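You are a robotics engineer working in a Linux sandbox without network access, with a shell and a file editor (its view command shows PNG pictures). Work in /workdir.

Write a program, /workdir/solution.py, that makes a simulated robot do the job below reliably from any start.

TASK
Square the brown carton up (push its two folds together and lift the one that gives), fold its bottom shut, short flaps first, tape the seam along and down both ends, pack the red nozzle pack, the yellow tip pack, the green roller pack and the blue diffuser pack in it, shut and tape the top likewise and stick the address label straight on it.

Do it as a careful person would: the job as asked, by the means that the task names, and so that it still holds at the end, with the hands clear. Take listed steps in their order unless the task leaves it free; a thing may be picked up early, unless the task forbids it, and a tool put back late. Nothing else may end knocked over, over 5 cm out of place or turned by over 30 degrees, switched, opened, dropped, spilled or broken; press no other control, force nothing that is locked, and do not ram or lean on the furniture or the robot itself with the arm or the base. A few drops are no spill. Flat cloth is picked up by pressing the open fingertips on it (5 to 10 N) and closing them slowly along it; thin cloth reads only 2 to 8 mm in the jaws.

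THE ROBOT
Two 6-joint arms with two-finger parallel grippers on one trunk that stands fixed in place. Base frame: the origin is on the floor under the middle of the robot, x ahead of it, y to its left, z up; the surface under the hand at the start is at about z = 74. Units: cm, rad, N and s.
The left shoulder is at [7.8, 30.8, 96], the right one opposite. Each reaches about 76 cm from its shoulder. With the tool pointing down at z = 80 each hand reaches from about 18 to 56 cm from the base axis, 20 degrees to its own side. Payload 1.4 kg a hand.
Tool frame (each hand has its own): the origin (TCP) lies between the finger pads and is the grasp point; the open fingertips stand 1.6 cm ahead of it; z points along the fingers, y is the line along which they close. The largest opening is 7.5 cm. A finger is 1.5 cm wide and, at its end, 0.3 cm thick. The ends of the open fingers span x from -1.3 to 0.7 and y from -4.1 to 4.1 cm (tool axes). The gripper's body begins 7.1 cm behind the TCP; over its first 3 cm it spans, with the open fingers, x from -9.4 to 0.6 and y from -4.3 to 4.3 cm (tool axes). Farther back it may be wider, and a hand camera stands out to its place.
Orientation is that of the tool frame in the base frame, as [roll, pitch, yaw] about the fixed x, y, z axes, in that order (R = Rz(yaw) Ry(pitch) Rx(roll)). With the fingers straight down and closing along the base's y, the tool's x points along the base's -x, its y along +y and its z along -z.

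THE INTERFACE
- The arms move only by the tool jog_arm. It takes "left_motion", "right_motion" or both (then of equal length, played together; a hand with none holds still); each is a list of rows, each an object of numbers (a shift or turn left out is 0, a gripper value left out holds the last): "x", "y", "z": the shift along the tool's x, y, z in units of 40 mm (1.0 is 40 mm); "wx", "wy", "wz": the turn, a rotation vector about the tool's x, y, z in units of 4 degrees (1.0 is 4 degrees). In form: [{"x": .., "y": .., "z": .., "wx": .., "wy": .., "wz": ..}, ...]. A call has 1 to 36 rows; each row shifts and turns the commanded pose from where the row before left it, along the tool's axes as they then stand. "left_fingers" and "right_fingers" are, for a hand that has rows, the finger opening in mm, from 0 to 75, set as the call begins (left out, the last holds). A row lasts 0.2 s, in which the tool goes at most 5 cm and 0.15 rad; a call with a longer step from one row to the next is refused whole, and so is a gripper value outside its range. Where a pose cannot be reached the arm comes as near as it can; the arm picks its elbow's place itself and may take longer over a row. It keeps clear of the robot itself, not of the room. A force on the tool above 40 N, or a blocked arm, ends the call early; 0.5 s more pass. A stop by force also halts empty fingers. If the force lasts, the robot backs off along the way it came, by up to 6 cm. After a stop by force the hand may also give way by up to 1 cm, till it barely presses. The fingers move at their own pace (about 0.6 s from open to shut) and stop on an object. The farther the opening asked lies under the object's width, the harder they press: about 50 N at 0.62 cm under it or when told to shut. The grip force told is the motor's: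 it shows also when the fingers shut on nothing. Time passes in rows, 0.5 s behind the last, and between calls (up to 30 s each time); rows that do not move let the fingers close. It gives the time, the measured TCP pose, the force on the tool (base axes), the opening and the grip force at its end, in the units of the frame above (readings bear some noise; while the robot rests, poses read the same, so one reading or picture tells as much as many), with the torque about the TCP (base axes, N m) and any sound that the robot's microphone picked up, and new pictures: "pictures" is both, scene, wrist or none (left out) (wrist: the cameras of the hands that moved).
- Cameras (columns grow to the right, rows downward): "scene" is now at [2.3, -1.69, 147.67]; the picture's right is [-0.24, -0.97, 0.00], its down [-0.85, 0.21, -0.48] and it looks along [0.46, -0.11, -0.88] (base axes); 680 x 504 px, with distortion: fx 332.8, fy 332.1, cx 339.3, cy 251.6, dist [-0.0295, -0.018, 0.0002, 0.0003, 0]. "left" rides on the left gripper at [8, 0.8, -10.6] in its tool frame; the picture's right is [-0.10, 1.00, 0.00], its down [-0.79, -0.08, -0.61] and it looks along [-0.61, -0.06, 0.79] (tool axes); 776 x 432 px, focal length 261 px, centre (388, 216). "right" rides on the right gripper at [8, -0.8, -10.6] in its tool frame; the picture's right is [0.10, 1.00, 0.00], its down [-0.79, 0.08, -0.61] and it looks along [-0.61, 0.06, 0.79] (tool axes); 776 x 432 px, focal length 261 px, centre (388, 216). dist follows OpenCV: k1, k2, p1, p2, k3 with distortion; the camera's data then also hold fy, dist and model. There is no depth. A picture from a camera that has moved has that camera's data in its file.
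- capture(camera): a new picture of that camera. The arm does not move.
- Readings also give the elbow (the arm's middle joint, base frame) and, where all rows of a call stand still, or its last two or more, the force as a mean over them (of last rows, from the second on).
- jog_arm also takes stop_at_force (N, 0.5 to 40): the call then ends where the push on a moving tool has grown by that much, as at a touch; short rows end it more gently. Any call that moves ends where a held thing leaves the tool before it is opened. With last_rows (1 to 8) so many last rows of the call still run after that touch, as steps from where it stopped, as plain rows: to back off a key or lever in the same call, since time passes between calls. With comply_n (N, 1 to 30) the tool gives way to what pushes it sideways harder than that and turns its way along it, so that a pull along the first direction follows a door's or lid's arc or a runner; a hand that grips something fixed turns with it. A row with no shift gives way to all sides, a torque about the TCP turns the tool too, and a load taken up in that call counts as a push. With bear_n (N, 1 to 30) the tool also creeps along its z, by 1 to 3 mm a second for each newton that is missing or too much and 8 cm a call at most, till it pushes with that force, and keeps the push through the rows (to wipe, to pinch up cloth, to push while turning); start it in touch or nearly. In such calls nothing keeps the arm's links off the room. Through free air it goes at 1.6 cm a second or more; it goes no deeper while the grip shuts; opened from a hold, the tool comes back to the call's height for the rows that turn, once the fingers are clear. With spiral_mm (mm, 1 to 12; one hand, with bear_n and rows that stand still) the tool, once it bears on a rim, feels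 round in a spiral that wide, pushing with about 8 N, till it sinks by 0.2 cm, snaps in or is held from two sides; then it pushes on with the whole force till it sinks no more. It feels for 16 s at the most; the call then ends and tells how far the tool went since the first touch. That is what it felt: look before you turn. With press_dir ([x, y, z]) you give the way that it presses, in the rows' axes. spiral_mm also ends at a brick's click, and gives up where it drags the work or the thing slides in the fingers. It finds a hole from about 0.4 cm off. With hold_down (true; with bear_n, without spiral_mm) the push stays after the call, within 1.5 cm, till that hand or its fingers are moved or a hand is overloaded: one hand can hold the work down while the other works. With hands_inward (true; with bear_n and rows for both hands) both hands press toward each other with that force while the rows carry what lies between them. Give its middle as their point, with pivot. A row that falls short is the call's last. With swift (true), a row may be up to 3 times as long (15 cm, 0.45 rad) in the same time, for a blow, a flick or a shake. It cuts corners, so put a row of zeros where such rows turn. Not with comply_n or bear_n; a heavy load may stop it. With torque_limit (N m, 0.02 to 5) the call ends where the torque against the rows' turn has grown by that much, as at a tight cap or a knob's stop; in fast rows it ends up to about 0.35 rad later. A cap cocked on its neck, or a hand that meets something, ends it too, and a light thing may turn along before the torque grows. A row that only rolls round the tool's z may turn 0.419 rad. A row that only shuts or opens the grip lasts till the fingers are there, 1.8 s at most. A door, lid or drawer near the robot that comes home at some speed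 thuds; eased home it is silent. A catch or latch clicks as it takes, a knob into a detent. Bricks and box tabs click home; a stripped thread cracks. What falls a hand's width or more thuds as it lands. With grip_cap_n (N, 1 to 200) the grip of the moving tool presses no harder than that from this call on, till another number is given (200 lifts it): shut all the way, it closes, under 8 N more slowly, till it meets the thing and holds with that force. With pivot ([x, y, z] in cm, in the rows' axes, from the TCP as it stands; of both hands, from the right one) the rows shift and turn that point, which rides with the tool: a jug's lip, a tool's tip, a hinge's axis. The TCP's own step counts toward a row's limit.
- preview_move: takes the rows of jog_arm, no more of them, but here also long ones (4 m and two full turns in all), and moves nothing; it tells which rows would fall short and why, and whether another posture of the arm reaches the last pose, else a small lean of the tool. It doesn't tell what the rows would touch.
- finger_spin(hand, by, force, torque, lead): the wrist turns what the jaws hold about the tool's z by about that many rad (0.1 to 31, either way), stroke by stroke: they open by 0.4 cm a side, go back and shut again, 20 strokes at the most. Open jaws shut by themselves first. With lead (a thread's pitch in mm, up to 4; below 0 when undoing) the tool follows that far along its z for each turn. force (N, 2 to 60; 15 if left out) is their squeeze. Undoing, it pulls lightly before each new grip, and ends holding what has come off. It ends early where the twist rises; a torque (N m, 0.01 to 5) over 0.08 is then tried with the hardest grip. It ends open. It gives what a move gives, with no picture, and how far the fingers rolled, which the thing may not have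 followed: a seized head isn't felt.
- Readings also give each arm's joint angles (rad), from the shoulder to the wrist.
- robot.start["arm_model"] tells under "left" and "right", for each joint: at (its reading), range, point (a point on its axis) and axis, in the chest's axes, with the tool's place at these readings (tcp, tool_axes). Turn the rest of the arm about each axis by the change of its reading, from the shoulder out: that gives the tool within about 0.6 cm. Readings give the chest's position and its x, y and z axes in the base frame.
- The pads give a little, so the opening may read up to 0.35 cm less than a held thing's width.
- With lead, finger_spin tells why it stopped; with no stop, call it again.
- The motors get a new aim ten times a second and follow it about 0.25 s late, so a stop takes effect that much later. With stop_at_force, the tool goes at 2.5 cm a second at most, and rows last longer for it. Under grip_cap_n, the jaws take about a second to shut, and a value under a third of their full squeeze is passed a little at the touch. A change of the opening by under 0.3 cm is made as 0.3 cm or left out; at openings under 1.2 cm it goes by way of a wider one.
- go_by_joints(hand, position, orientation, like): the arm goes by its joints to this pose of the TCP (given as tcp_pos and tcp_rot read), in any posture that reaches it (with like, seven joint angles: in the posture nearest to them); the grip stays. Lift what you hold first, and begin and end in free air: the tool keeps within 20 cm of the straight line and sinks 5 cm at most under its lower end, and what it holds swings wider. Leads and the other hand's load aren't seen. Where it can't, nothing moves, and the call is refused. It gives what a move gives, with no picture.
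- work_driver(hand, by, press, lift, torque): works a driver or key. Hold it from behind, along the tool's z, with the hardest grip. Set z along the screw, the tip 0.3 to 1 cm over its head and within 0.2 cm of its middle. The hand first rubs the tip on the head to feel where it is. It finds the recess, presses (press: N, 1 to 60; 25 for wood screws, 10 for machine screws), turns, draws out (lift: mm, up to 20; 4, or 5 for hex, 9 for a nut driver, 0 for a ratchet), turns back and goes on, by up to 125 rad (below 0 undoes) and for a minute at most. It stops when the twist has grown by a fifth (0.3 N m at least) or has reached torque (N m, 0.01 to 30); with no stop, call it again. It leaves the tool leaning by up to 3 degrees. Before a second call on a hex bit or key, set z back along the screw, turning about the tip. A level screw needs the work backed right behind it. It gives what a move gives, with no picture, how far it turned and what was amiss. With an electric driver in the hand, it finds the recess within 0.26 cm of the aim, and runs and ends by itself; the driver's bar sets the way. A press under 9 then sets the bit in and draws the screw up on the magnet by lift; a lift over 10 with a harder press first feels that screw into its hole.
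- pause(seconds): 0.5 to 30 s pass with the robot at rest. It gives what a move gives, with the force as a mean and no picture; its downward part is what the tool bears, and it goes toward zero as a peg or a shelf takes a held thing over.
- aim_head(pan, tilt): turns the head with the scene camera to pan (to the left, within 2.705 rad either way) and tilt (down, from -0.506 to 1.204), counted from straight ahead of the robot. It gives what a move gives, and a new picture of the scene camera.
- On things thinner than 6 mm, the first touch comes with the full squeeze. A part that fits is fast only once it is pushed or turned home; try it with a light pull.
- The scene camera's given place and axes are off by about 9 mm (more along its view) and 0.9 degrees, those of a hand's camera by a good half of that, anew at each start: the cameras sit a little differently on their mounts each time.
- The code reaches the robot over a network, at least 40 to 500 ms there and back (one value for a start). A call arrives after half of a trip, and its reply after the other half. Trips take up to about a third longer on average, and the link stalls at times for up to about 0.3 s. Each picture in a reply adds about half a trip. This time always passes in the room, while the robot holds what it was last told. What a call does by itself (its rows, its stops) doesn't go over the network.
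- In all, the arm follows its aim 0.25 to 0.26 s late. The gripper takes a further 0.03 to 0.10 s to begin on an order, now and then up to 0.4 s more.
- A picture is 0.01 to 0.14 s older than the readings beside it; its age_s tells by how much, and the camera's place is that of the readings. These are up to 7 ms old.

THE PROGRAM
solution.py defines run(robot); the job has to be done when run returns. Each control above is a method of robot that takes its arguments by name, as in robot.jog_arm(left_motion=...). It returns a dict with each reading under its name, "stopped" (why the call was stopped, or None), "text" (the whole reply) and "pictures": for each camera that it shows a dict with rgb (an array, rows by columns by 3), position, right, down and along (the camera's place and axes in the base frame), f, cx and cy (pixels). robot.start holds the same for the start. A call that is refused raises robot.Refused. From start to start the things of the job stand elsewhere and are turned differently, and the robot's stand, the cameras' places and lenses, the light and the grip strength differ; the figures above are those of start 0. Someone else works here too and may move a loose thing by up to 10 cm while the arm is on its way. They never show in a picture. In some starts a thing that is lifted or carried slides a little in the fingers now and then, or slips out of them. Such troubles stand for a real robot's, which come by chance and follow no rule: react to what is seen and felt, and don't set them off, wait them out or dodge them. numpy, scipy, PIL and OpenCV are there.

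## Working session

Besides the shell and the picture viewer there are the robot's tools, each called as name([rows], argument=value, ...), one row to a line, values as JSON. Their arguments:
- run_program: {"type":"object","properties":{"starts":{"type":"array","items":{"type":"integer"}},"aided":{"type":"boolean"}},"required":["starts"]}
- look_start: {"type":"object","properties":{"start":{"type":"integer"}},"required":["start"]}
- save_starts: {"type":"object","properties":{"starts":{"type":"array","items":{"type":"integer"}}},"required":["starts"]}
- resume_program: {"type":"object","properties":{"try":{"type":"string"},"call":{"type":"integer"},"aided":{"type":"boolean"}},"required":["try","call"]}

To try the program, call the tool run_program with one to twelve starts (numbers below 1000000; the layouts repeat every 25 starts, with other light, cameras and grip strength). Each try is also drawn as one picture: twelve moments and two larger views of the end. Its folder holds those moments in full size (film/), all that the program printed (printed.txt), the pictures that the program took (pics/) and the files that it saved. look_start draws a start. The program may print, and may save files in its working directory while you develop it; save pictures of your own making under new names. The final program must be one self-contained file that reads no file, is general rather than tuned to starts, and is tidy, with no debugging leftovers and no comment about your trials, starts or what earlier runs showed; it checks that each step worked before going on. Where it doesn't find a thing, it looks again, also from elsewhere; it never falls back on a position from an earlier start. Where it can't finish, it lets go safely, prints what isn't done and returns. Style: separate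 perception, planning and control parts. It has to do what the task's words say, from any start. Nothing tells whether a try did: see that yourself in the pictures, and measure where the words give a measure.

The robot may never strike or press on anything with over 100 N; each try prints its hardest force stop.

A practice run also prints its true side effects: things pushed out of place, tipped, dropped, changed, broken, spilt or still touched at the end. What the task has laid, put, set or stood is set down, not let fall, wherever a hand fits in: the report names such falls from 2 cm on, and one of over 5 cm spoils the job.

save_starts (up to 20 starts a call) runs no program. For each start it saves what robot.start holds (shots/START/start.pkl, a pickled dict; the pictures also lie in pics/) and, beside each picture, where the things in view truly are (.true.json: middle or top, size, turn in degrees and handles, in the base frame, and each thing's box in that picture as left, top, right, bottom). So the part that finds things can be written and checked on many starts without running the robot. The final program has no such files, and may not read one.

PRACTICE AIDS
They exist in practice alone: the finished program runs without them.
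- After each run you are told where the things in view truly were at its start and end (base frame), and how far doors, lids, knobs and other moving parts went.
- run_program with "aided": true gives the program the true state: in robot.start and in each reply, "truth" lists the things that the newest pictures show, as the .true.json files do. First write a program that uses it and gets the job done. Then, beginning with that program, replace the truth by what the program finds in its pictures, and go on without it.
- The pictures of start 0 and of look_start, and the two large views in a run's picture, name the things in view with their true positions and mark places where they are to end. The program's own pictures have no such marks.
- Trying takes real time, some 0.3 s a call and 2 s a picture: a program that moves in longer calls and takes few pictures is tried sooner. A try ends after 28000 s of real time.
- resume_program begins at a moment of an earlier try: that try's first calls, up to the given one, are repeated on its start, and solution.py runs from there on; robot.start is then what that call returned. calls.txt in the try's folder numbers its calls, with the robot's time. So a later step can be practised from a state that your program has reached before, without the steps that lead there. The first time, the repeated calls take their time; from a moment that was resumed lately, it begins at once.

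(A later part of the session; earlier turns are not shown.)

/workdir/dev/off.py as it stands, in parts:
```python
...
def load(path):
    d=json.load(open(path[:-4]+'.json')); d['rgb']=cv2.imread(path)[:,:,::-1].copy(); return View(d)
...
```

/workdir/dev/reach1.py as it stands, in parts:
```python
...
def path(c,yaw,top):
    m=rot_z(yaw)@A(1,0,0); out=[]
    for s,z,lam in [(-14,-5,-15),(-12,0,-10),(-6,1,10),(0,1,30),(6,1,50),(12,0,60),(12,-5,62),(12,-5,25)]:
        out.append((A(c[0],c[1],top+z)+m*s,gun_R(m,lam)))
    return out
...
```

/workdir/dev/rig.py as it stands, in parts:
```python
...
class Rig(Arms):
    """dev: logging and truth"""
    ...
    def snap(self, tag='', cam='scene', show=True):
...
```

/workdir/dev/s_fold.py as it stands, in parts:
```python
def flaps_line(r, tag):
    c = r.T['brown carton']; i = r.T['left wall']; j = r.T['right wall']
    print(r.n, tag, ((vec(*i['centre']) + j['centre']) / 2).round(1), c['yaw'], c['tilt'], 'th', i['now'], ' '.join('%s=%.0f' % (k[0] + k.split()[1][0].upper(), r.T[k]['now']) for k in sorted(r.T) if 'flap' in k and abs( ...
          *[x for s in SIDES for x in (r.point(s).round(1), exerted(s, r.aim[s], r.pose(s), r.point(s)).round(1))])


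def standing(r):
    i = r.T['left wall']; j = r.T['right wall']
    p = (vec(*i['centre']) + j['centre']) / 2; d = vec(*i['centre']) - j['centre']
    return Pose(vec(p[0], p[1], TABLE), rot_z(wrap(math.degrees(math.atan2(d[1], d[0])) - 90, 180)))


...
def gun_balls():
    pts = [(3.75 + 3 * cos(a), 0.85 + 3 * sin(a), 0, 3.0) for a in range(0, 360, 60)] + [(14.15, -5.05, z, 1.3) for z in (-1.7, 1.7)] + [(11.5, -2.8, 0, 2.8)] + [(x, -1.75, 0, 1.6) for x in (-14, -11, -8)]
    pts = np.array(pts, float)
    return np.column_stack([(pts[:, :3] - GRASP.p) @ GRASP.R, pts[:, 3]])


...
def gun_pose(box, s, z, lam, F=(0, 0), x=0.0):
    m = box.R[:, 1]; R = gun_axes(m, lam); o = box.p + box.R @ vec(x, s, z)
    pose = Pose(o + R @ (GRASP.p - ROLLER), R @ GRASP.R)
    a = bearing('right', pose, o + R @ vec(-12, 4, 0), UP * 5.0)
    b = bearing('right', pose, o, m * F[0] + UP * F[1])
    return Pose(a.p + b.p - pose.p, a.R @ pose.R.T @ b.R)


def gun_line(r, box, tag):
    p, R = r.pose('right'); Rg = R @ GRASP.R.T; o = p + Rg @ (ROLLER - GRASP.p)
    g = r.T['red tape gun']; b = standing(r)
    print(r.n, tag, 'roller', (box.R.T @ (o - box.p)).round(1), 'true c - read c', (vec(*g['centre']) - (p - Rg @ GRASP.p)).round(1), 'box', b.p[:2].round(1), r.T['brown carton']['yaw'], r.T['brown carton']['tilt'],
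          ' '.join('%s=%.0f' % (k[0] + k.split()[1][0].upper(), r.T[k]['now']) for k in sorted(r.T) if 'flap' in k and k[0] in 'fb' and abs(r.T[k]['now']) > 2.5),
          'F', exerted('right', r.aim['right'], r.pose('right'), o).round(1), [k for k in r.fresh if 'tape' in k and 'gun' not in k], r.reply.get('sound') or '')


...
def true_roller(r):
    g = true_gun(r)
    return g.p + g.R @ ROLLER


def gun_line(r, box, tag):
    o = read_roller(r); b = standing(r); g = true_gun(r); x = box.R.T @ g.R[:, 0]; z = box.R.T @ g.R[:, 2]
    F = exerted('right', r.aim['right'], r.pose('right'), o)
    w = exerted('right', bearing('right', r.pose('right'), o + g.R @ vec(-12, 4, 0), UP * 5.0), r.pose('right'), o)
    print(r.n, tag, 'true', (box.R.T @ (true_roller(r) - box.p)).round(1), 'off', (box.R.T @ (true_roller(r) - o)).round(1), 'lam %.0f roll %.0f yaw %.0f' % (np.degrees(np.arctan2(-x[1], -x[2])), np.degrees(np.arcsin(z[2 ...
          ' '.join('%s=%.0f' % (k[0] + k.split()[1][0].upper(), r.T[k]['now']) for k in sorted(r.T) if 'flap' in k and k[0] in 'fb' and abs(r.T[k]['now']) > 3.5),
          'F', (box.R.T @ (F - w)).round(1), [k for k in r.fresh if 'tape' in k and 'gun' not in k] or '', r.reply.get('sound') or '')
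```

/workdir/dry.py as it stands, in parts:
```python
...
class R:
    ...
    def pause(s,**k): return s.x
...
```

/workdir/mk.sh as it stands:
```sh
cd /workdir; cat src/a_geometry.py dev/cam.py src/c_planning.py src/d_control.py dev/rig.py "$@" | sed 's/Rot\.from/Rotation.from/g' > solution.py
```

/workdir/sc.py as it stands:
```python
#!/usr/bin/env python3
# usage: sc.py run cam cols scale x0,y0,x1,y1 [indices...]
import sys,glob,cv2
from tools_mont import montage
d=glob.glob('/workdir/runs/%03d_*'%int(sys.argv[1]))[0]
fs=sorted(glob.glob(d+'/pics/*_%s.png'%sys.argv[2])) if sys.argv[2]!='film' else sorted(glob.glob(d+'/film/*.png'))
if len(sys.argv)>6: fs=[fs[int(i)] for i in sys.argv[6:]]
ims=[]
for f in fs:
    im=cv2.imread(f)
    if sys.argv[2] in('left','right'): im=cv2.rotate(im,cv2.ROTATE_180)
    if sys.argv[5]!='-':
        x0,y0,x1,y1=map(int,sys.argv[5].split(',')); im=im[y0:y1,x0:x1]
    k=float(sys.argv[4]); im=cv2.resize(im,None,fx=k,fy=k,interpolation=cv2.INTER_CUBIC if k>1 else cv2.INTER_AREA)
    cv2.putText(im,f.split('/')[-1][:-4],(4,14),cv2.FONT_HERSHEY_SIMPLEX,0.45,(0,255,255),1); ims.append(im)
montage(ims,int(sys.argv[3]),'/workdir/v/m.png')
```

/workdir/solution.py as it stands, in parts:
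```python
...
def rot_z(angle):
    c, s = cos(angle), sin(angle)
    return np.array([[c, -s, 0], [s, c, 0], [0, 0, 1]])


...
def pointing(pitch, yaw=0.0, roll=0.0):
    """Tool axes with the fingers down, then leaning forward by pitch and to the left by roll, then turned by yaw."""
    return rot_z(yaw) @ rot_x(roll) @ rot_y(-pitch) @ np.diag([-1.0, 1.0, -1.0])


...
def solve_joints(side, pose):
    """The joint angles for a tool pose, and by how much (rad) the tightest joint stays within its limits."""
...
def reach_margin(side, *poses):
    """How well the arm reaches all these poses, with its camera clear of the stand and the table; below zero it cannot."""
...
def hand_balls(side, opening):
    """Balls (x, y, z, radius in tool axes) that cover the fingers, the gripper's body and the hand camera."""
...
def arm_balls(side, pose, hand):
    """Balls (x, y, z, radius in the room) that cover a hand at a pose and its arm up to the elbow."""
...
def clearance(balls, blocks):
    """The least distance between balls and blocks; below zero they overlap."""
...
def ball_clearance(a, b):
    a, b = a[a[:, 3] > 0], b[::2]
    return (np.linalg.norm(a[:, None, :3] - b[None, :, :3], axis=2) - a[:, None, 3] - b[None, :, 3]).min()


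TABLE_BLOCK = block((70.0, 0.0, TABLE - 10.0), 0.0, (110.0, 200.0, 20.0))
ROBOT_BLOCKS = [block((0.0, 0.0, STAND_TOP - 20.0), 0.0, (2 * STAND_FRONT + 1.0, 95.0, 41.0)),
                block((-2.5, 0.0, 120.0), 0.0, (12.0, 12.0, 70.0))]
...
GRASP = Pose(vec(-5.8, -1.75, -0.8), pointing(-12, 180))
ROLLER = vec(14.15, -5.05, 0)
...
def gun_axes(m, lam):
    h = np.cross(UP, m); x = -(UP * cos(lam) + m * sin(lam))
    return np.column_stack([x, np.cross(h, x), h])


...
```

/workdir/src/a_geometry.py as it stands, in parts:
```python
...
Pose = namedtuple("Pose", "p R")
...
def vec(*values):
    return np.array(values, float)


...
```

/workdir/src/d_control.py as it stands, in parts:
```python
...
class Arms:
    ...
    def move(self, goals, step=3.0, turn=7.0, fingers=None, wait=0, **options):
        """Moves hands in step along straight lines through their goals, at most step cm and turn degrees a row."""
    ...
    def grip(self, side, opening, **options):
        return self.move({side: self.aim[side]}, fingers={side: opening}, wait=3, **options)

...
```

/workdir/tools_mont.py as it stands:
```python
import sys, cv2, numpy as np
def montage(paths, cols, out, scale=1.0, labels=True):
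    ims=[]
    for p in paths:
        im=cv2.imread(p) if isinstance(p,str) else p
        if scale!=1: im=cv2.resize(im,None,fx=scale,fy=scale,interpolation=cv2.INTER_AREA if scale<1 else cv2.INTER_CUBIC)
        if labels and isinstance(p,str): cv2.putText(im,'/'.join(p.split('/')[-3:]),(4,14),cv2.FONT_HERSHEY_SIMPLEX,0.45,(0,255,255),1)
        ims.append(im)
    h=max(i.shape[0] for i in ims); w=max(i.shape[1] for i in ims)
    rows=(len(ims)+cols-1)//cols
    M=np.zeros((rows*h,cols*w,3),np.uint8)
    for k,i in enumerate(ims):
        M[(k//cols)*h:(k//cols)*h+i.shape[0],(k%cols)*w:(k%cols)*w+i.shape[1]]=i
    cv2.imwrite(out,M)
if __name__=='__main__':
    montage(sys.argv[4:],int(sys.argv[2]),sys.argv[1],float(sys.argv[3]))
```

resume_program(try="050_start5", call=175, aided=true)

```text
start 5: the program ran to its end; ended at 358 s after 31 calls; force stops 0; side effects: pk carton back bottom is still touched; pk carton front bottom is still touched; pk gun is still touched; picture: runs/052_start5/film.png
truly, at the start (base frame, cm): brown carton middle [43.0, -13.4, 74.2], turned -96.0 degrees; red nozzle pack middle [39.0, 21.1, 75.5], turned -96.0 degrees; brown carton inside top [38.5, -13.0, 81.8], turned -96.0 degrees; yellow tip pack middle [34.0, 10.4, 75.4], turned -117.0 degrees; green roller pack middle [51.1, 8.7, 75.6], turned 92.0 degrees; blue diffuser pack middle [47.7, 25.8, 75.5], turned -115.0 degrees; address label middle [67.2, 13.6, 81.5], turned -99.0 degrees; brown carton left bottom flap middle [34.9, -9.1, 74.8], turned to 0.0 degrees (shut 90.0, open 0.0); brown carton front bottom flap middle [34.1, -12.5, 74.2], turned to 0.0 degrees (shut 90.0, open 0.0); brown carton left wall middle [43.3, -9.9, 74.8],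 turned to 2.0 degrees (shut 90.0, open 0.0); brown carton back bottom flap middle [32.7, -27.5, 75.1], turned to 0.0 degrees (shut 90.0, open 0.0); brown carton back wall middle [41.5, -28.3, 75.1], turned to 178.0 degrees (shut 90.0, open 0.0); brown carton left top flap middle [51.8, -10.7, 74.8], turned to 0.0 degrees (shut 90.0, open 0.0); brown carton front top flap middle [51.8, -14.3, 74.2], turned to 0.0 degrees (shut 90.0, open 0.0); brown carton back top flap middle [50.4, -29.2, 75.1], turned to 0.0 degrees (shut 90.0, open 0.0); red tape gun middle [56.8, -42.5, 76.9], turned 15.0 degrees
truly, at the end (base frame, cm): brown carton middle [35.6, -2.4, 86.6], turned -88.0 degrees; red nozzle pack middle [46.7, 44.9, 75.5], turned 2.0 degrees; brown carton inside top [43.3, -2.2, 91.1], turned -88.0 degrees; yellow tip pack middle [56.4, 34.1, 75.4], turned -1.0 degrees; green roller pack middle [36.5, 44.6, 75.6], turned -177.0 degrees; blue diffuser pack middle [55.5, 44.7, 75.5], turned -175.0 degrees; address label middle [67.2, 13.6, 81.5], turned -99.0 degrees; brown carton left bottom flap middle [42.9, 4.9, 91.3], turned to 90.1 degrees (shut 90.0, open 0.0); brown carton front bottom flap middle [39.4, -2.3, 91.7], turned to 89.6 degrees (shut 90.0, open 0.0); brown carton back bottom flap middle [47.2, -2.6, 91.6], turned to 90.3 degrees (shut 90.0, open 0.0); red tape gun middle [42.1, -10.5, 110.3], turned -56.0 degrees; brown carton left wall middle [43.0, 8.7, 86.6], turned to 87.9 degrees (shut 90.0, open 0.0); brown carton back wall middle [51.0, -2.5, 86.6], turned to 92.1 degrees (shut 90.0, open 0.0); brown carton right bottom flap middle [43.6, -9.8, 91.3], turned to 90.0 degrees (shut 90.0, open 0.0); brown carton right wall middle [43.6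, -13.6, 86.6], turned to 87.9 degrees (shut 90.0, open 0.0); brown carton front top flap middle [35.2, -2.4, 77.8], turned to -6.2 degrees (shut 90.0, open 0.0)
truly, parts that move: brown carton left bottom flap turns from 90 (shut) to 0 (open) degrees: 0 at the start, 0 to 90.1 on the way, 90.1 at the end; brown carton front bottom flap turns from 90 (shut) to 0 (open) degrees: 0 at the start, 0 to 90.3 on the way, 89.6 at the end; brown carton left wall turns from 90 (shut) to 0 (open) degrees: 2 at the start, 2 to 87.9 on the way, 87.9 at the end; brown carton back bottom flap turns from 90 (shut) to 0 (open) degrees: 0 at the start, 0 to 90.3 on the way, 90.3 at the end; brown carton back wall turns from 90 (shut) to 0 (open) degrees: 178 at the start, 92.1 to 178 on the way, 92.1 at the end; brown carton left top flap turns from 90 (shut) to 0 (open) degrees: 0 at the start, 0 to 0 on the way, 0 at the end; brown carton front top flap turns from 90 (shut) to 0 (open) degrees: 0 at the start, -6.2 to 0 on the way, -6.2 at the end; brown carton back top flap turns from 90 (shut) to 0 (open) degrees: 0 at the start, 0 to 0 on the way, 0 at the end
  #2  ([34.9, -2.4, 86.6], -88.0, 90) bB=90 fB=84 fT=-2 lB=90 th=88 rB=90
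4 -15.0 12.4 (0, 0) true [  1.2 -16.3  12.9] off [ 0.3 -1.4 -0.5] lam -7 roll -2 yaw -0 box [42.6 -2.4] -88.0 90 bB=90 fB=84 F [ 0.6 -0.4 -1.4]  
6 -13.5 12.4 (0, 0) true [ -0.  -13.4  12.1] off [ 0.4 -1.3 -0.6] lam -7 roll -2 yaw -0 box [42.6 -2.4] -88.0 90 bB=90 fB=84 F [-0.  -0.4 -0.5]  
8 -12.6 12.4 (3, 0) true [ -0.3 -12.6  12.2] off [ 0.3 -1.8 -0.6] lam -8 roll -2 yaw -0 box [42.6 -2.4] -88.0 90 bB=90 fB=85 F [ 1.   2.3 -1.3]  
10 -12.6 12.4 (6, 0) true [ -0.2 -12.6  12.2] off [ 0.2 -2.1 -0.7] lam -7 roll -2 yaw -0 box [42.6 -2.4] -88.0 90 bB=90 fB=85 F [ 0.7  5.2 -0.9]  
12 -12.6 14.9 (5, 0) true [ -0.2 -12.5  14.2] off [ 0.4 -1.9 -0.7] lam -7 roll -2 yaw 0 box [42.6 -2.4] -88.0 90 bB=90 fB=85 F [-0.8  3.5  0.9]  
14 -12.6 17.6 (5, 0) true [ -0.4 -12.5  16.8] off [ 0.2 -1.9 -0.7] lam -7 roll -1 yaw 0 box [42.6 -2.4] -88.0 90 bB=90 fB=85 F [-0.9  3.4  0.8]  
17 -12.1 19.2 (1, 1) true [  0.7 -10.6  20.6] off [ 0.3 -1.4 -0.6] lam -9 roll -4 yaw 1 box [42.7 -2.4] -88.0 90 bB=90 fB=85 F [ 0.3 -0.4 -0.9]  
19 -9.5 19.7 (1, 0) true [ 0.1 -8.  20. ] off [ 0.4 -1.5 -0.5] lam -4 roll -3 yaw 1 box [42.7 -2.4] -88.0 90 bB=90 fB=85 F [-1.  -1.2  0.4]  
22 -9.0 19.1 (1, -5) true [-0.8 -8.3 19.1] off [ 0.5 -1.5 -0.2] lam 2 roll -2 yaw 1 box [43.2 -2.4] -88.0 90 bB=90 fB=89 fT=-5 F [-0.1 -0.5 -4.5]  
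25 -6.5 19.1 (2, -7) true [-1.2 -5.4 19. ] off [ 0.4 -1.5 -0.2] lam 2 roll -1 yaw 2 box [43.2 -2.4] -88.0 90 bB=90 fB=90 fT=-6 F [ 0.7  0.6 -6.7]  
27 -4.0 19.1 (2, -7) true [-0.9 -3.2 19. ] off [ 0.6 -1.7 -0.3] lam 2 roll -2 yaw 2 box [43.2 -2.4] -88.0 90 bB=90 fB=90 fT=-6 F [ 0.7  0.7 -6.8]  
30 -4.0 21.9 (0, 0) true [-0.3 -3.7 21.9] off [ 0.3 -1.3 -0.3] lam 3 roll -2 yaw -0 box [43.3 -2.4] -88.0 90 bB=90 fB=90 fT=-6 F [-0.3 -0.6 -0.3]  
[-1.26  1.21 -0.33]
```

```bash
cd /workdir; ./sc.py 52 left 2 1.6 170,100,620,330 1 2 3 4; cp v/m.png v/a.png; ./sc.py 52 scene 3 2 230,110,510,330 4 6 7 8 11 12
```

```text
(no output)
```

View /workdir/v/a.png

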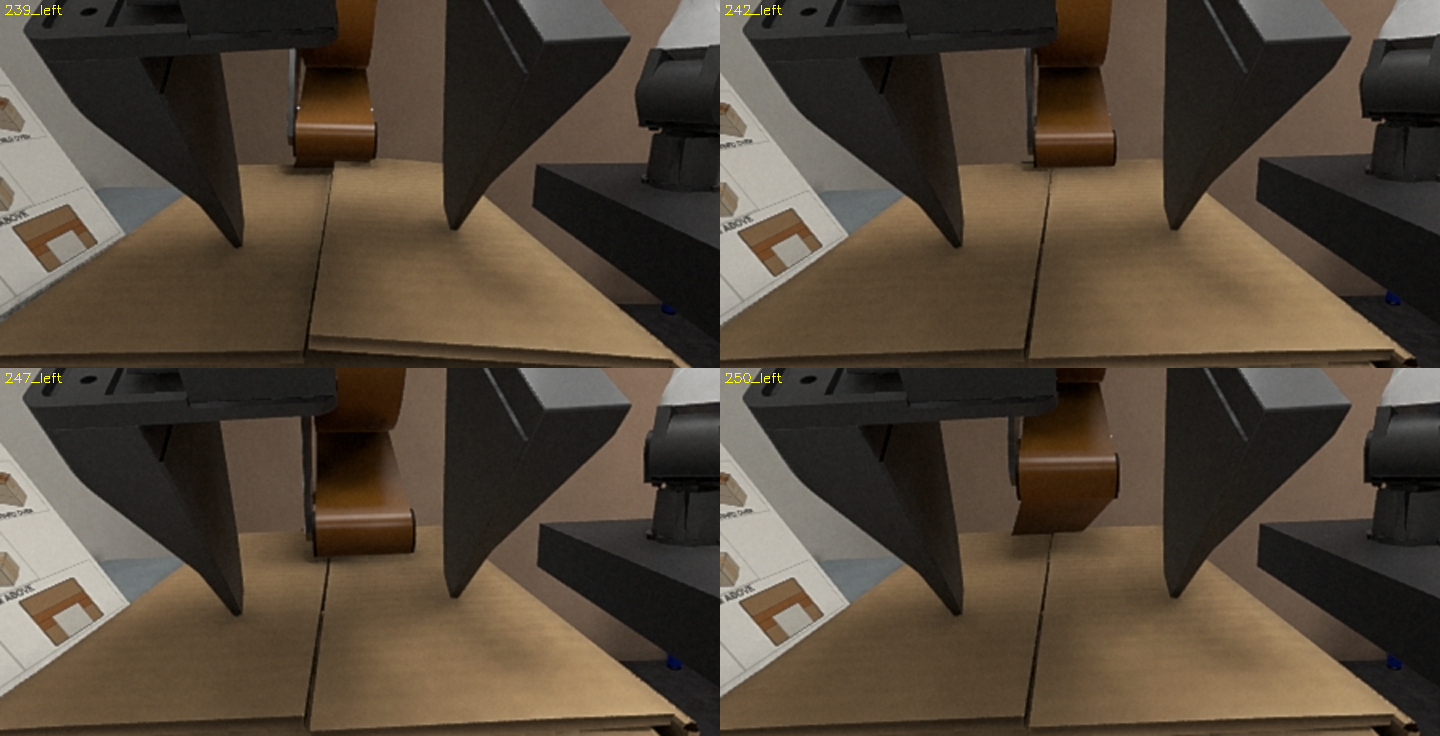

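View /workdir/v/m.png

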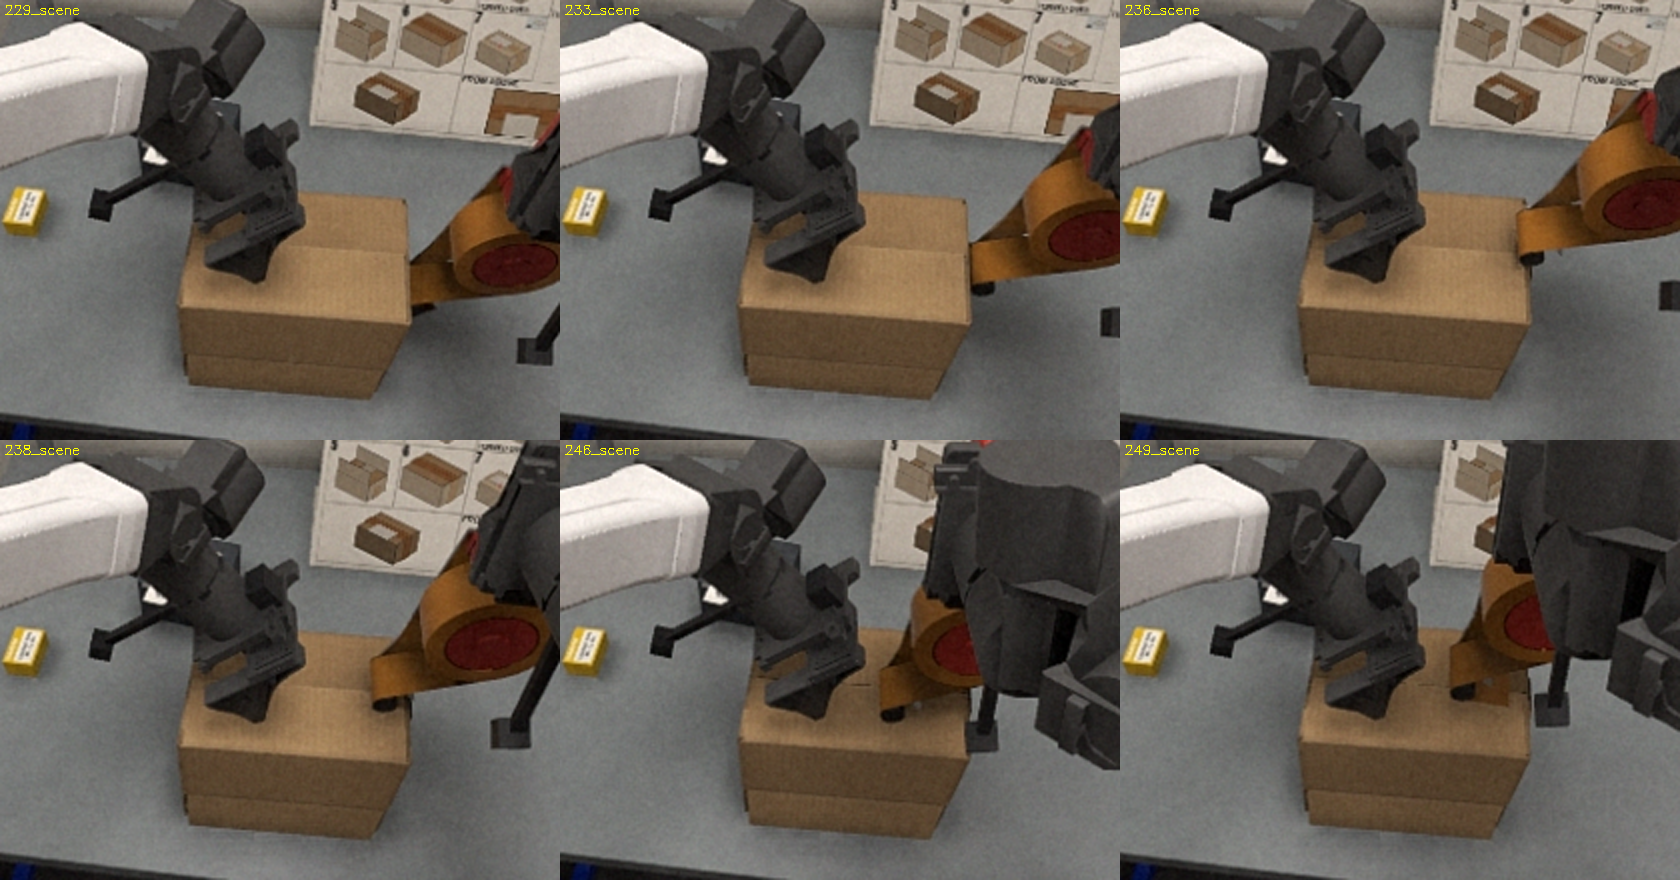

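```bash
cd /workdir; ./sc.py 52 scene 3 7 380,200,460,280 6 7 8 9 11 12; cp v/m.png v/a.png;  ./sc.py 52 left 2 6 330,140,450,220 0 1 2 4
```

```text
(no output)
```

View /workdir/v/a.png

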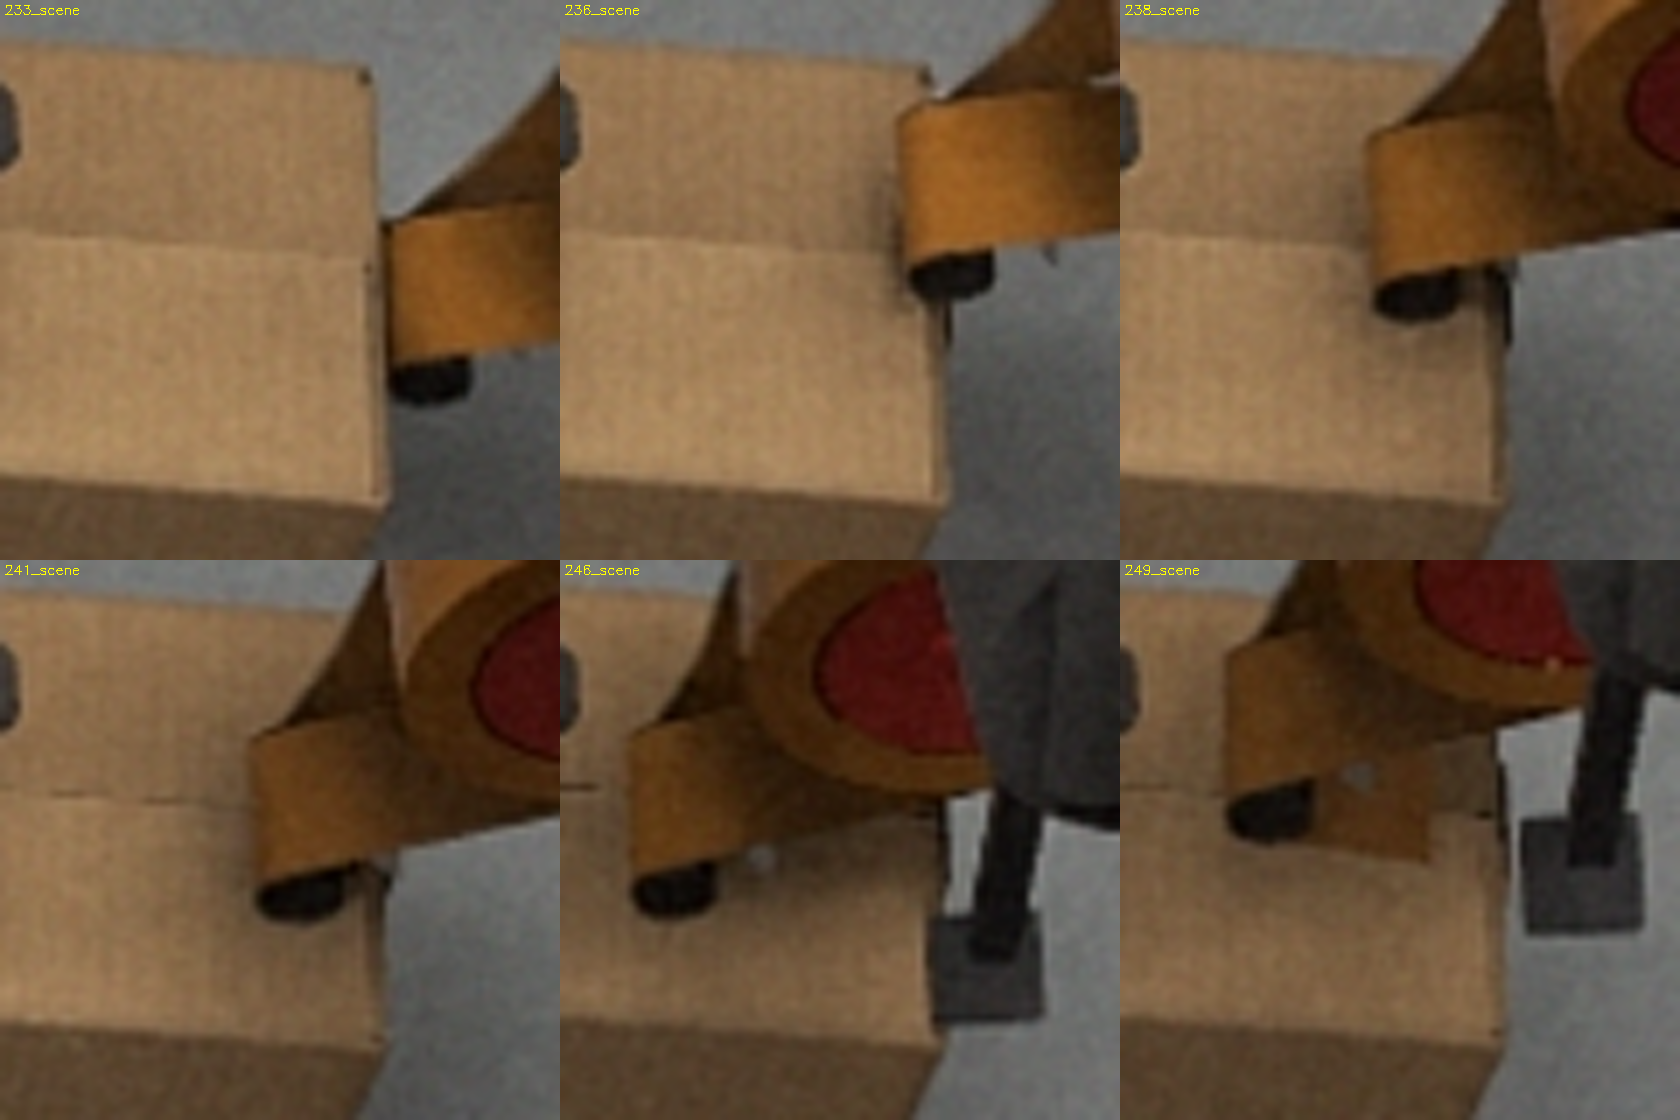

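View /workdir/v/m.png

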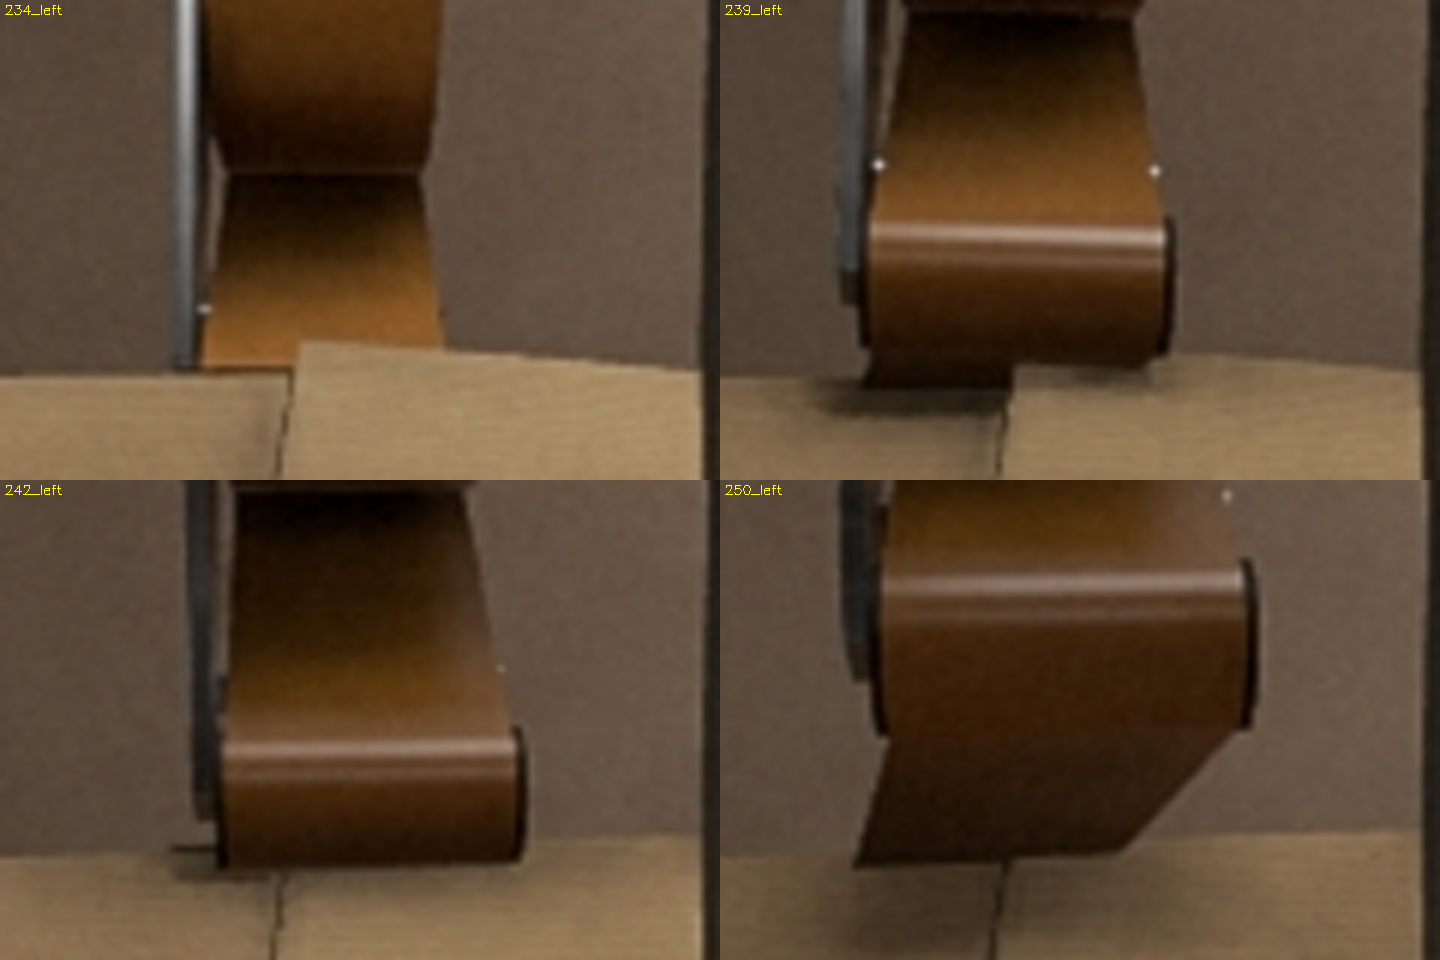

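```bash
cd /workdir; cat > dev/e18.py <<'EOF'
def run(robot):
    r = Rig(robot)
    r.pause(0.5); r.snap()
    r.load['right'] = gun_balls()
    box = standing(r); top = 17.85
    r.aim['right'] = gun_pose(box, -16, 13, -10)
    r.aim['left'] = Pose(*pickle.load(open('/workdir/runs/050_start5/log.pkl', 'rb'))[-1][1]['left']) if os.path.exists('/workdir/runs/050_start5/log.pkl') else LEFT_AIM
    r.grip('left', 4.0); r.snap(show=False); flaps_line(r, 'narrow')
    fix = vec(-1.0, 1.2, -0.3)
    def go(s, z, lam, F=(0, 0), pic=False, step=0.6, learn=(0, 0, 0)):
        r.move({'right': gun_pose(box, s + fix[1], z + fix[2], lam, F, fix[0])}, step=step); r.snap(show=False); gun_line(r, box, '%.1f %.1f %s' % (s, z, F))
        if pic: r.snap(cam='left', show=False)
        if 'dry' not in r.reply: fix[:] += learn * (vec(0, s, z) - box.R.T @ (true_roller(r) - box.p))
    go(-14, top - 5.5, -10, learn=vec(.7, .7, .7))
    go(-12.55, top - 5.5, -10, (5, 0))
    go(-12.55, top - 0.5, -10, (4, 0), learn=vec(.5, 0, 0))
    for k in range(8):
        go(-12.55, top + 0.4 * k, -10, (3.5, 0))
        if (box.R.T @ (true_roller(r) - box.p))[1] > -11.6: break
    go(-10, top + 1.2, -10, (1, -5), True, learn=vec(.7, 0, 0))
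    go(-7, top + 1.2, -5, (1, -6), learn=vec(.7, 0, 0))
    go(-4, top + 1.2, 0, (1, -6), True)
    go(-4, top + 4, 0, (0, 0), True)
    print(fix)
EOF
python3 - <<'EOF'
import pickle
a=pickle.load(open('/workdir/runs/050_start5/log.pkl','rb'))[-1][1]['left']
s=open('/workdir/dev/e18.py').read()
import re
s=re.sub(r"r.aim\['left'\] = .*", "r.aim['left'] = Pose(np.array(%r), np.array(%r))"%(a[0].tolist(),a[1].tolist()), s)
open('/workdir/dev/e18.py','w').write(s)
EOF
./mk.sh dev/s_fold.py dev/e18.py; ./dry.py 5 50 2>&1 | grep -E '!!|rror|Trouble|turn' | cut -c1-200
```

```text
(no output)
```

resume_program(try="050_start5", call=175, aided=true)

```text
start 5: the program ran to its end; ended at 355 s after 25 calls; force stops 0; side effects: pk carton back bottom is still touched; pk carton front bottom is still touched; pk gun is still touched; picture: runs/053_start5/film.png
truly, at the start (base frame, cm): brown carton middle [43.0, -13.4, 74.2], turned -96.0 degrees; red nozzle pack middle [39.0, 21.1, 75.5], turned -96.0 degrees; brown carton inside top [38.5, -13.0, 81.8], turned -96.0 degrees; yellow tip pack middle [34.0, 10.4, 75.4], turned -117.0 degrees; green roller pack middle [51.1, 8.7, 75.6], turned 92.0 degrees; blue diffuser pack middle [47.7, 25.8, 75.5], turned -115.0 degrees; address label middle [67.2, 13.6, 81.5], turned -99.0 degrees; brown carton left bottom flap middle [34.9, -9.1, 74.8], turned to 0.0 degrees (shut 90.0, open 0.0); brown carton front bottom flap middle [34.1, -12.5, 74.2], turned to 0.0 degrees (shut 90.0, open 0.0); brown carton left wall middle [43.3, -9.9, 74.8], turned to 2.0 degrees (shut 90.0, open 0.0); brown carton back bottom flap middle [32.7, -27.5, 75.1], turned to 0.0 degrees (shut 90.0, open 0.0);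 brown carton back wall middle [41.5, -28.3, 75.1], turned to 178.0 degrees (shut 90.0, open 0.0); brown carton left top flap middle [51.8, -10.7, 74.8], turned to 0.0 degrees (shut 90.0, open 0.0); brown carton front top flap middle [51.8, -14.3, 74.2], turned to 0.0 degrees (shut 90.0, open 0.0); brown carton back top flap middle [50.4, -29.2, 75.1], turned to 0.0 degrees (shut 90.0, open 0.0); red tape gun middle [56.8, -42.5, 76.9], turned 15.0 degrees
truly, at the end (base frame, cm): brown carton middle [34.5, -2.5, 86.6], turned -88.0 degrees; red nozzle pack middle [46.7, 44.9, 75.5], turned 2.0 degrees; brown carton inside top [42.2, -2.2, 91.1], turned -88.0 degrees; yellow tip pack middle [56.4, 34.1, 75.4], turned -1.0 degrees; green roller pack middle [36.5, 44.6, 75.6], turned -177.0 degrees; blue diffuser pack middle [55.5, 44.7, 75.5], turned -175.0 degrees; address label middle [67.2, 13.6, 81.5], turned -99.0 degrees; brown carton left bottom flap middle [41.8, 4.9, 91.3], turned to 90.1 degrees (shut 90.0, open 0.0); brown carton back bottom flap middle [46.0, -2.6, 91.7], turned to 90.3 degrees (shut 90.0, open 0.0); brown carton front bottom flap middle [38.3, -2.3, 91.7], turned to 90.3 degrees (shut 90.0, open 0.0); red tape gun middle [42.9, -10.5, 110.5], turned -54.0 degrees; brown carton left wall middle [41.8, 8.7, 86.6], turned to 87.9 degrees (shut 90.0, open 0.0); brown carton back wall middle [49.9, -2.5, 86.6], turned to 92.1 degrees (shut 90.0, open 0.0); brown carton right bottom flap middle [42.5, -9.8, 91.3], turned to 90.1 degrees (shut 90.0, open 0.0); brown carton right wall middle [42.5, -13.7, 86.6], turned to 87.9 degrees (shut 90.0, open 0.0); brown carton front top flap middle [34.6, -2.5, 77.8], turned to 1.4 degrees (shut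 90.0, open 0.0)
truly, parts that move: brown carton left bottom flap turns from 90 (shut) to 0 (open) degrees: 0 at the start, 0 to 90.1 on the way, 90.1 at the end; brown carton front bottom flap turns from 90 (shut) to 0 (open) degrees: 0 at the start, 0 to 90.3 on the way, 90.3 at the end; brown carton left wall turns from 90 (shut) to 0 (open) degrees: 2 at the start, 2 to 87.9 on the way, 87.9 at the end; brown carton back bottom flap turns from 90 (shut) to 0 (open) degrees: 0 at the start, 0 to 90.3 on the way, 90.3 at the end; brown carton back wall turns from 90 (shut) to 0 (open) degrees: 178 at the start, 92.1 to 178 on the way, 92.1 at the end; brown carton left top flap turns from 90 (shut) to 0 (open) degrees: 0 at the start, 0 to 0 on the way, 0 at the end; brown carton front top flap turns from 90 (shut) to 0 (open) degrees: 0 at the start, -2.1 to 1.6 on the way, 1.4 at the end; brown carton back top flap turns from 90 (shut) to 0 (open) degrees: 0 at the start, 0 to 0 on the way, 0 at the end
  #2  ([34.9, -2.4, 86.6], -88.0, 90) bB=90 fB=84 fT=-2 lB=90 th=88 rB=90
4 narrow [42.2 -2.5 86.6] -88.0 90 th 87.9 bB=90 fB=90 lB=90 rB=90 [42.5  1.2 91.9] [ -0.3  -1.8 -20.6] [ 46.1 -25.2 106.1] [-5.1 -1.   5.1]
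6 -14.0 12.4 (0, 0) true [ -0.  -14.   12.3] off [ 0.2 -1.5 -0.5] lam -7 roll -2 yaw -0 box [42.2 -2.5] -88.0 90 bB=90 fB=90 F [-0.4 -0.7 -0.2]  
8 -12.6 12.4 (5, 0) true [  0.1 -12.6  12.2] off [ 0.2 -2.  -0.7] lam -8 roll -2 yaw -0 box [42.2 -2.5] -88.0 90 bB=90 fB=90 F [ 0.4  3.8 -0.7]  
10 -12.6 17.4 (4, 0) true [  0.  -12.6  16.7] off [ 0.3 -1.9 -0.7] lam -7 roll -2 yaw 0 box [42.2 -2.5] -88.0 90 bB=90 fB=90 F [-1.4  2.2  1.2]  
12 -12.6 17.9 (3.5, 0) true [  0.  -12.6  17.4] off [ 0.3 -1.9 -0.7] lam -7 roll -2 yaw 0 box [42.2 -2.5] -88.0 90 bB=90 fB=90 F [-0.8  2.   0.6]  
14 -12.6 18.2 (3.5, 0) true [  0.5 -10.7  19. ] off [ 0.3 -1.1 -0.6] lam -10 roll -3 yaw 1 box [42.2 -2.5] -88.0 90 bB=90 fB=90 F [-0.6  1.3 -0.3]  
16 -10.0 19.1 (1, -5) true [-0.9 -9.2 19.1] off [ 0.6 -1.3 -0.4] lam -8 roll -2 yaw 1 box [42.2 -2.5] -88.0 90 bB=90 fB=90 F [ 0.2 -0.4 -4.8]  
19 -7.0 19.1 (1, -6) true [ 0.1 -7.2 19. ] off [ 0.6 -1.6 -0.3] lam -2 roll -2 yaw 1 box [42.2 -2.5] -88.0 90 bB=90 fB=90 F [-0.5 -0.1 -5.5]  
21 -4.0 19.1 (1, -6) true [-0.1 -4.1 19. ] off [ 0.4 -1.6 -0.2] lam 3 roll -1 yaw 1 box [42.2 -2.5] -88.0 90 bB=90 fB=90 F [ 0.2  0.1 -5.8]  
24 -4.0 21.9 (0, 0) true [ 0.5 -3.7 22.1] off [ 0.4 -1.4 -0.4] lam 3 roll -2 yaw 0 box [42.2 -2.5] -88.0 90 bB=90 fB=90 F [ 0.8 -0.7 -0.9]  
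[-0.48  1.22 -0.24]
```

```bash
cd /workdir; python3 - <<'EOF'
import cv2,sys,glob
sys.path.insert(0,'/workdir')
from tools_mont import montage
d='/workdir/runs/053_start5/pics/'
a=cv2.rotate(cv2.imread(sorted(glob.glob(d+'*left.png'))[-1]),cv2.ROTATE_180)[120:240,310:470]
b=cv2.imread(sorted(glob.glob(d+'*scene.png'))[-1])[180:300,320:480]
montage([cv2.resize(x,None,fx=4,fy=4,interpolation=cv2.INTER_CUBIC) for x in (a,b)],2,'/workdir/v/m.png')
EOF
```

```text
(no output)
```

View /workdir/v/m.png

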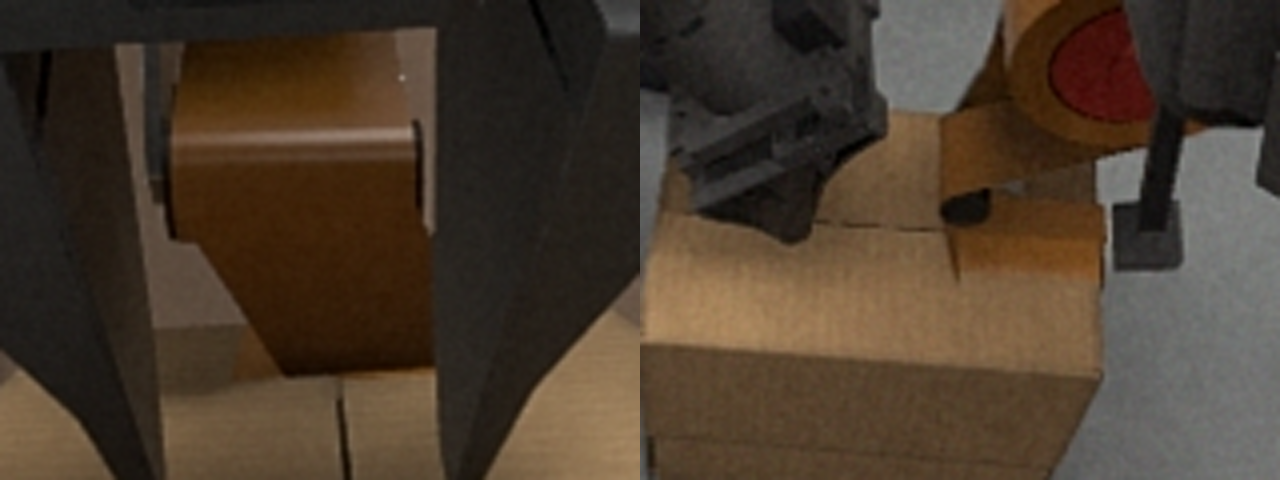

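```bash
cd /workdir; cat > dev/reach4.py <<'EOF'
exec(open('/workdir/solution.py').read())
def gp(box,s,z,lam):
    m=box.R[:,1]; R=gun_axes(m,lam); o=box.p+box.R@vec(0,s,z)
    return Pose(o+R@(GRASP.p-ROLLER),R@GRASP.R)
def marg(P):
    q,m=solve_joints('right',P)
    b=arm_balls('right',P,np.vstack([hand_balls('right',2.2),gun_balls()]))
    left=arm_balls('left',Pose(vec(12,60,98),pointing(10,70)),hand_balls('left',7.5))
    return min(reach_margin('right',P),clearance(b,ROBOT_BLOCKS+[TABLE_BLOCK])/12,ball_clearance(b,left)/12)
for top in (17.85,10.5):
  print('top',top)
  for x,y in ((42,-2.5),(42,-10),(46,-10),(42,-18),(46,-18),(50,-18)):
    out=[]
    for yaw in (0,15,30,45,60,75,90):
        box=Pose(vec(x,y,74),rot_z(yaw))
        out.append('%2d: %5.2f %5.2f %5.2f'%(yaw,marg(gp(box,-14,top-5,-5)),marg(gp(box,0,top+1.2,10)),marg(gp(box,14,top-5,60))))
    print(x,y,' | '.join(out))
EOF
python3 dev/reach4.py
```

```text
top 17.85
42 -2.5  0:  0.64  0.59 -0.75 | 15:  0.76  0.91 -0.05 | 30:  0.96  1.13  0.10 | 45:  0.83  1.11 -0.12 | 60:  0.61  1.06 -0.32 | 75:  0.26  0.71 -0.25 | 90: -0.30  0.41 -0.04
42 -10  0:  0.60  0.73 -0.12 | 15:  0.76  1.03  0.30 | 30:  0.88  0.99  0.13 | 45:  0.65  1.00 -0.12 | 60:  0.46  0.83 -0.32 | 75:  0.20  0.50 -0.16 | 90: -0.46  0.25 -0.17
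46 -10  0:  0.70  0.82 -0.20 | 15:  0.89  1.13  0.37 | 30:  0.89  1.09  0.29 | 45:  0.66  1.11  0.10 | 60:  0.44  0.80  0.02 | 75: -0.10  0.48  0.07 | 90: -0.78  0.24 -0.06
42 -18  0:  0.64  0.95  0.22 | 15:  0.83  0.92  0.34 | 30:  0.66  0.91  0.17 | 45:  0.47  0.92 -0.08 | 60:  0.31  0.56 -0.01 | 75: -0.09  0.28  0.01 | 90: -0.81 -0.28 -0.62
46 -18  0:  0.74  1.02  0.28 | 15:  0.94  1.01  0.42 | 30:  0.70  1.01  0.39 | 45:  0.50  0.90  0.22 | 60:  0.27  0.56  0.13 | 75: -0.36  0.29  0.00 | 90: -1.11 -0.35 -0.50
50 -18  0:  0.86  1.08  0.26 | 15:  0.96  1.12  0.50 | 30:  0.73  1.13  0.55 | 45:  0.51  0.89  0.43 | 60: -0.01  0.56  0.15 | 75: -0.64  0.29 -0.01 | 90: -1.41 -0.57 -0.66
top 10.5
42 -2.5  0:  0.35  0.59 -0.66 | 15:  0.35  0.87  0.03 | 30:  0.35  0.87  0.08 | 45:  0.35  0.85 -0.12 | 60:  0.35  0.87 -0.32 | 75:  0.35  0.71 -0.25 | 90: -0.07  0.41 -0.19
42 -10  0:  0.35  0.73 -0.03 | 15:  0.35  0.76  0.30 | 30:  0.35  0.72  0.11 | 45:  0.35  0.73 -0.12 | 60:  0.35  0.80 -0.32 | 75:  0.30  0.50 -0.16 | 90: -0.23  0.25 -0.99
46 -10  0:  0.35  0.82 -0.13 | 15:  0.35  0.87  0.35 | 30:  0.35  0.83  0.29 | 45:  0.35  0.85  0.11 | 60:  0.35  0.80  0.02 | 75:  0.13  0.48 -0.09 | 90: -0.56  0.24 -0.80
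42 -18  0:  0.35  0.69  0.22 | 15:  0.35  0.63  0.34 | 30:  0.35  0.63  0.17 | 45:  0.35  0.68 -0.08 | 60:  0.31  0.56 -0.01 | 75:  0.16  0.28 -0.27 | 90: -0.59  0.03 -0.03
46 -18  0:  0.35  0.80  0.28 | 15:  0.35  0.74  0.35 | 30:  0.35  0.74  0.35 | 45:  0.35  0.80  0.22 | 60:  0.33  0.56 -0.01 | 75: -0.12  0.29 -0.52 | 90: -0.90  0.00 -0.25
50 -18  0:  0.35  0.87  0.34 | 15:  0.35  0.86  0.35 | 30:  0.35  0.87  0.35 | 45:  0.35  0.87  0.25 | 60:  0.22  0.56 -0.00 | 75: -0.42  0.29 -0.33 | 90: -1.21 -0.08 -0.66
```

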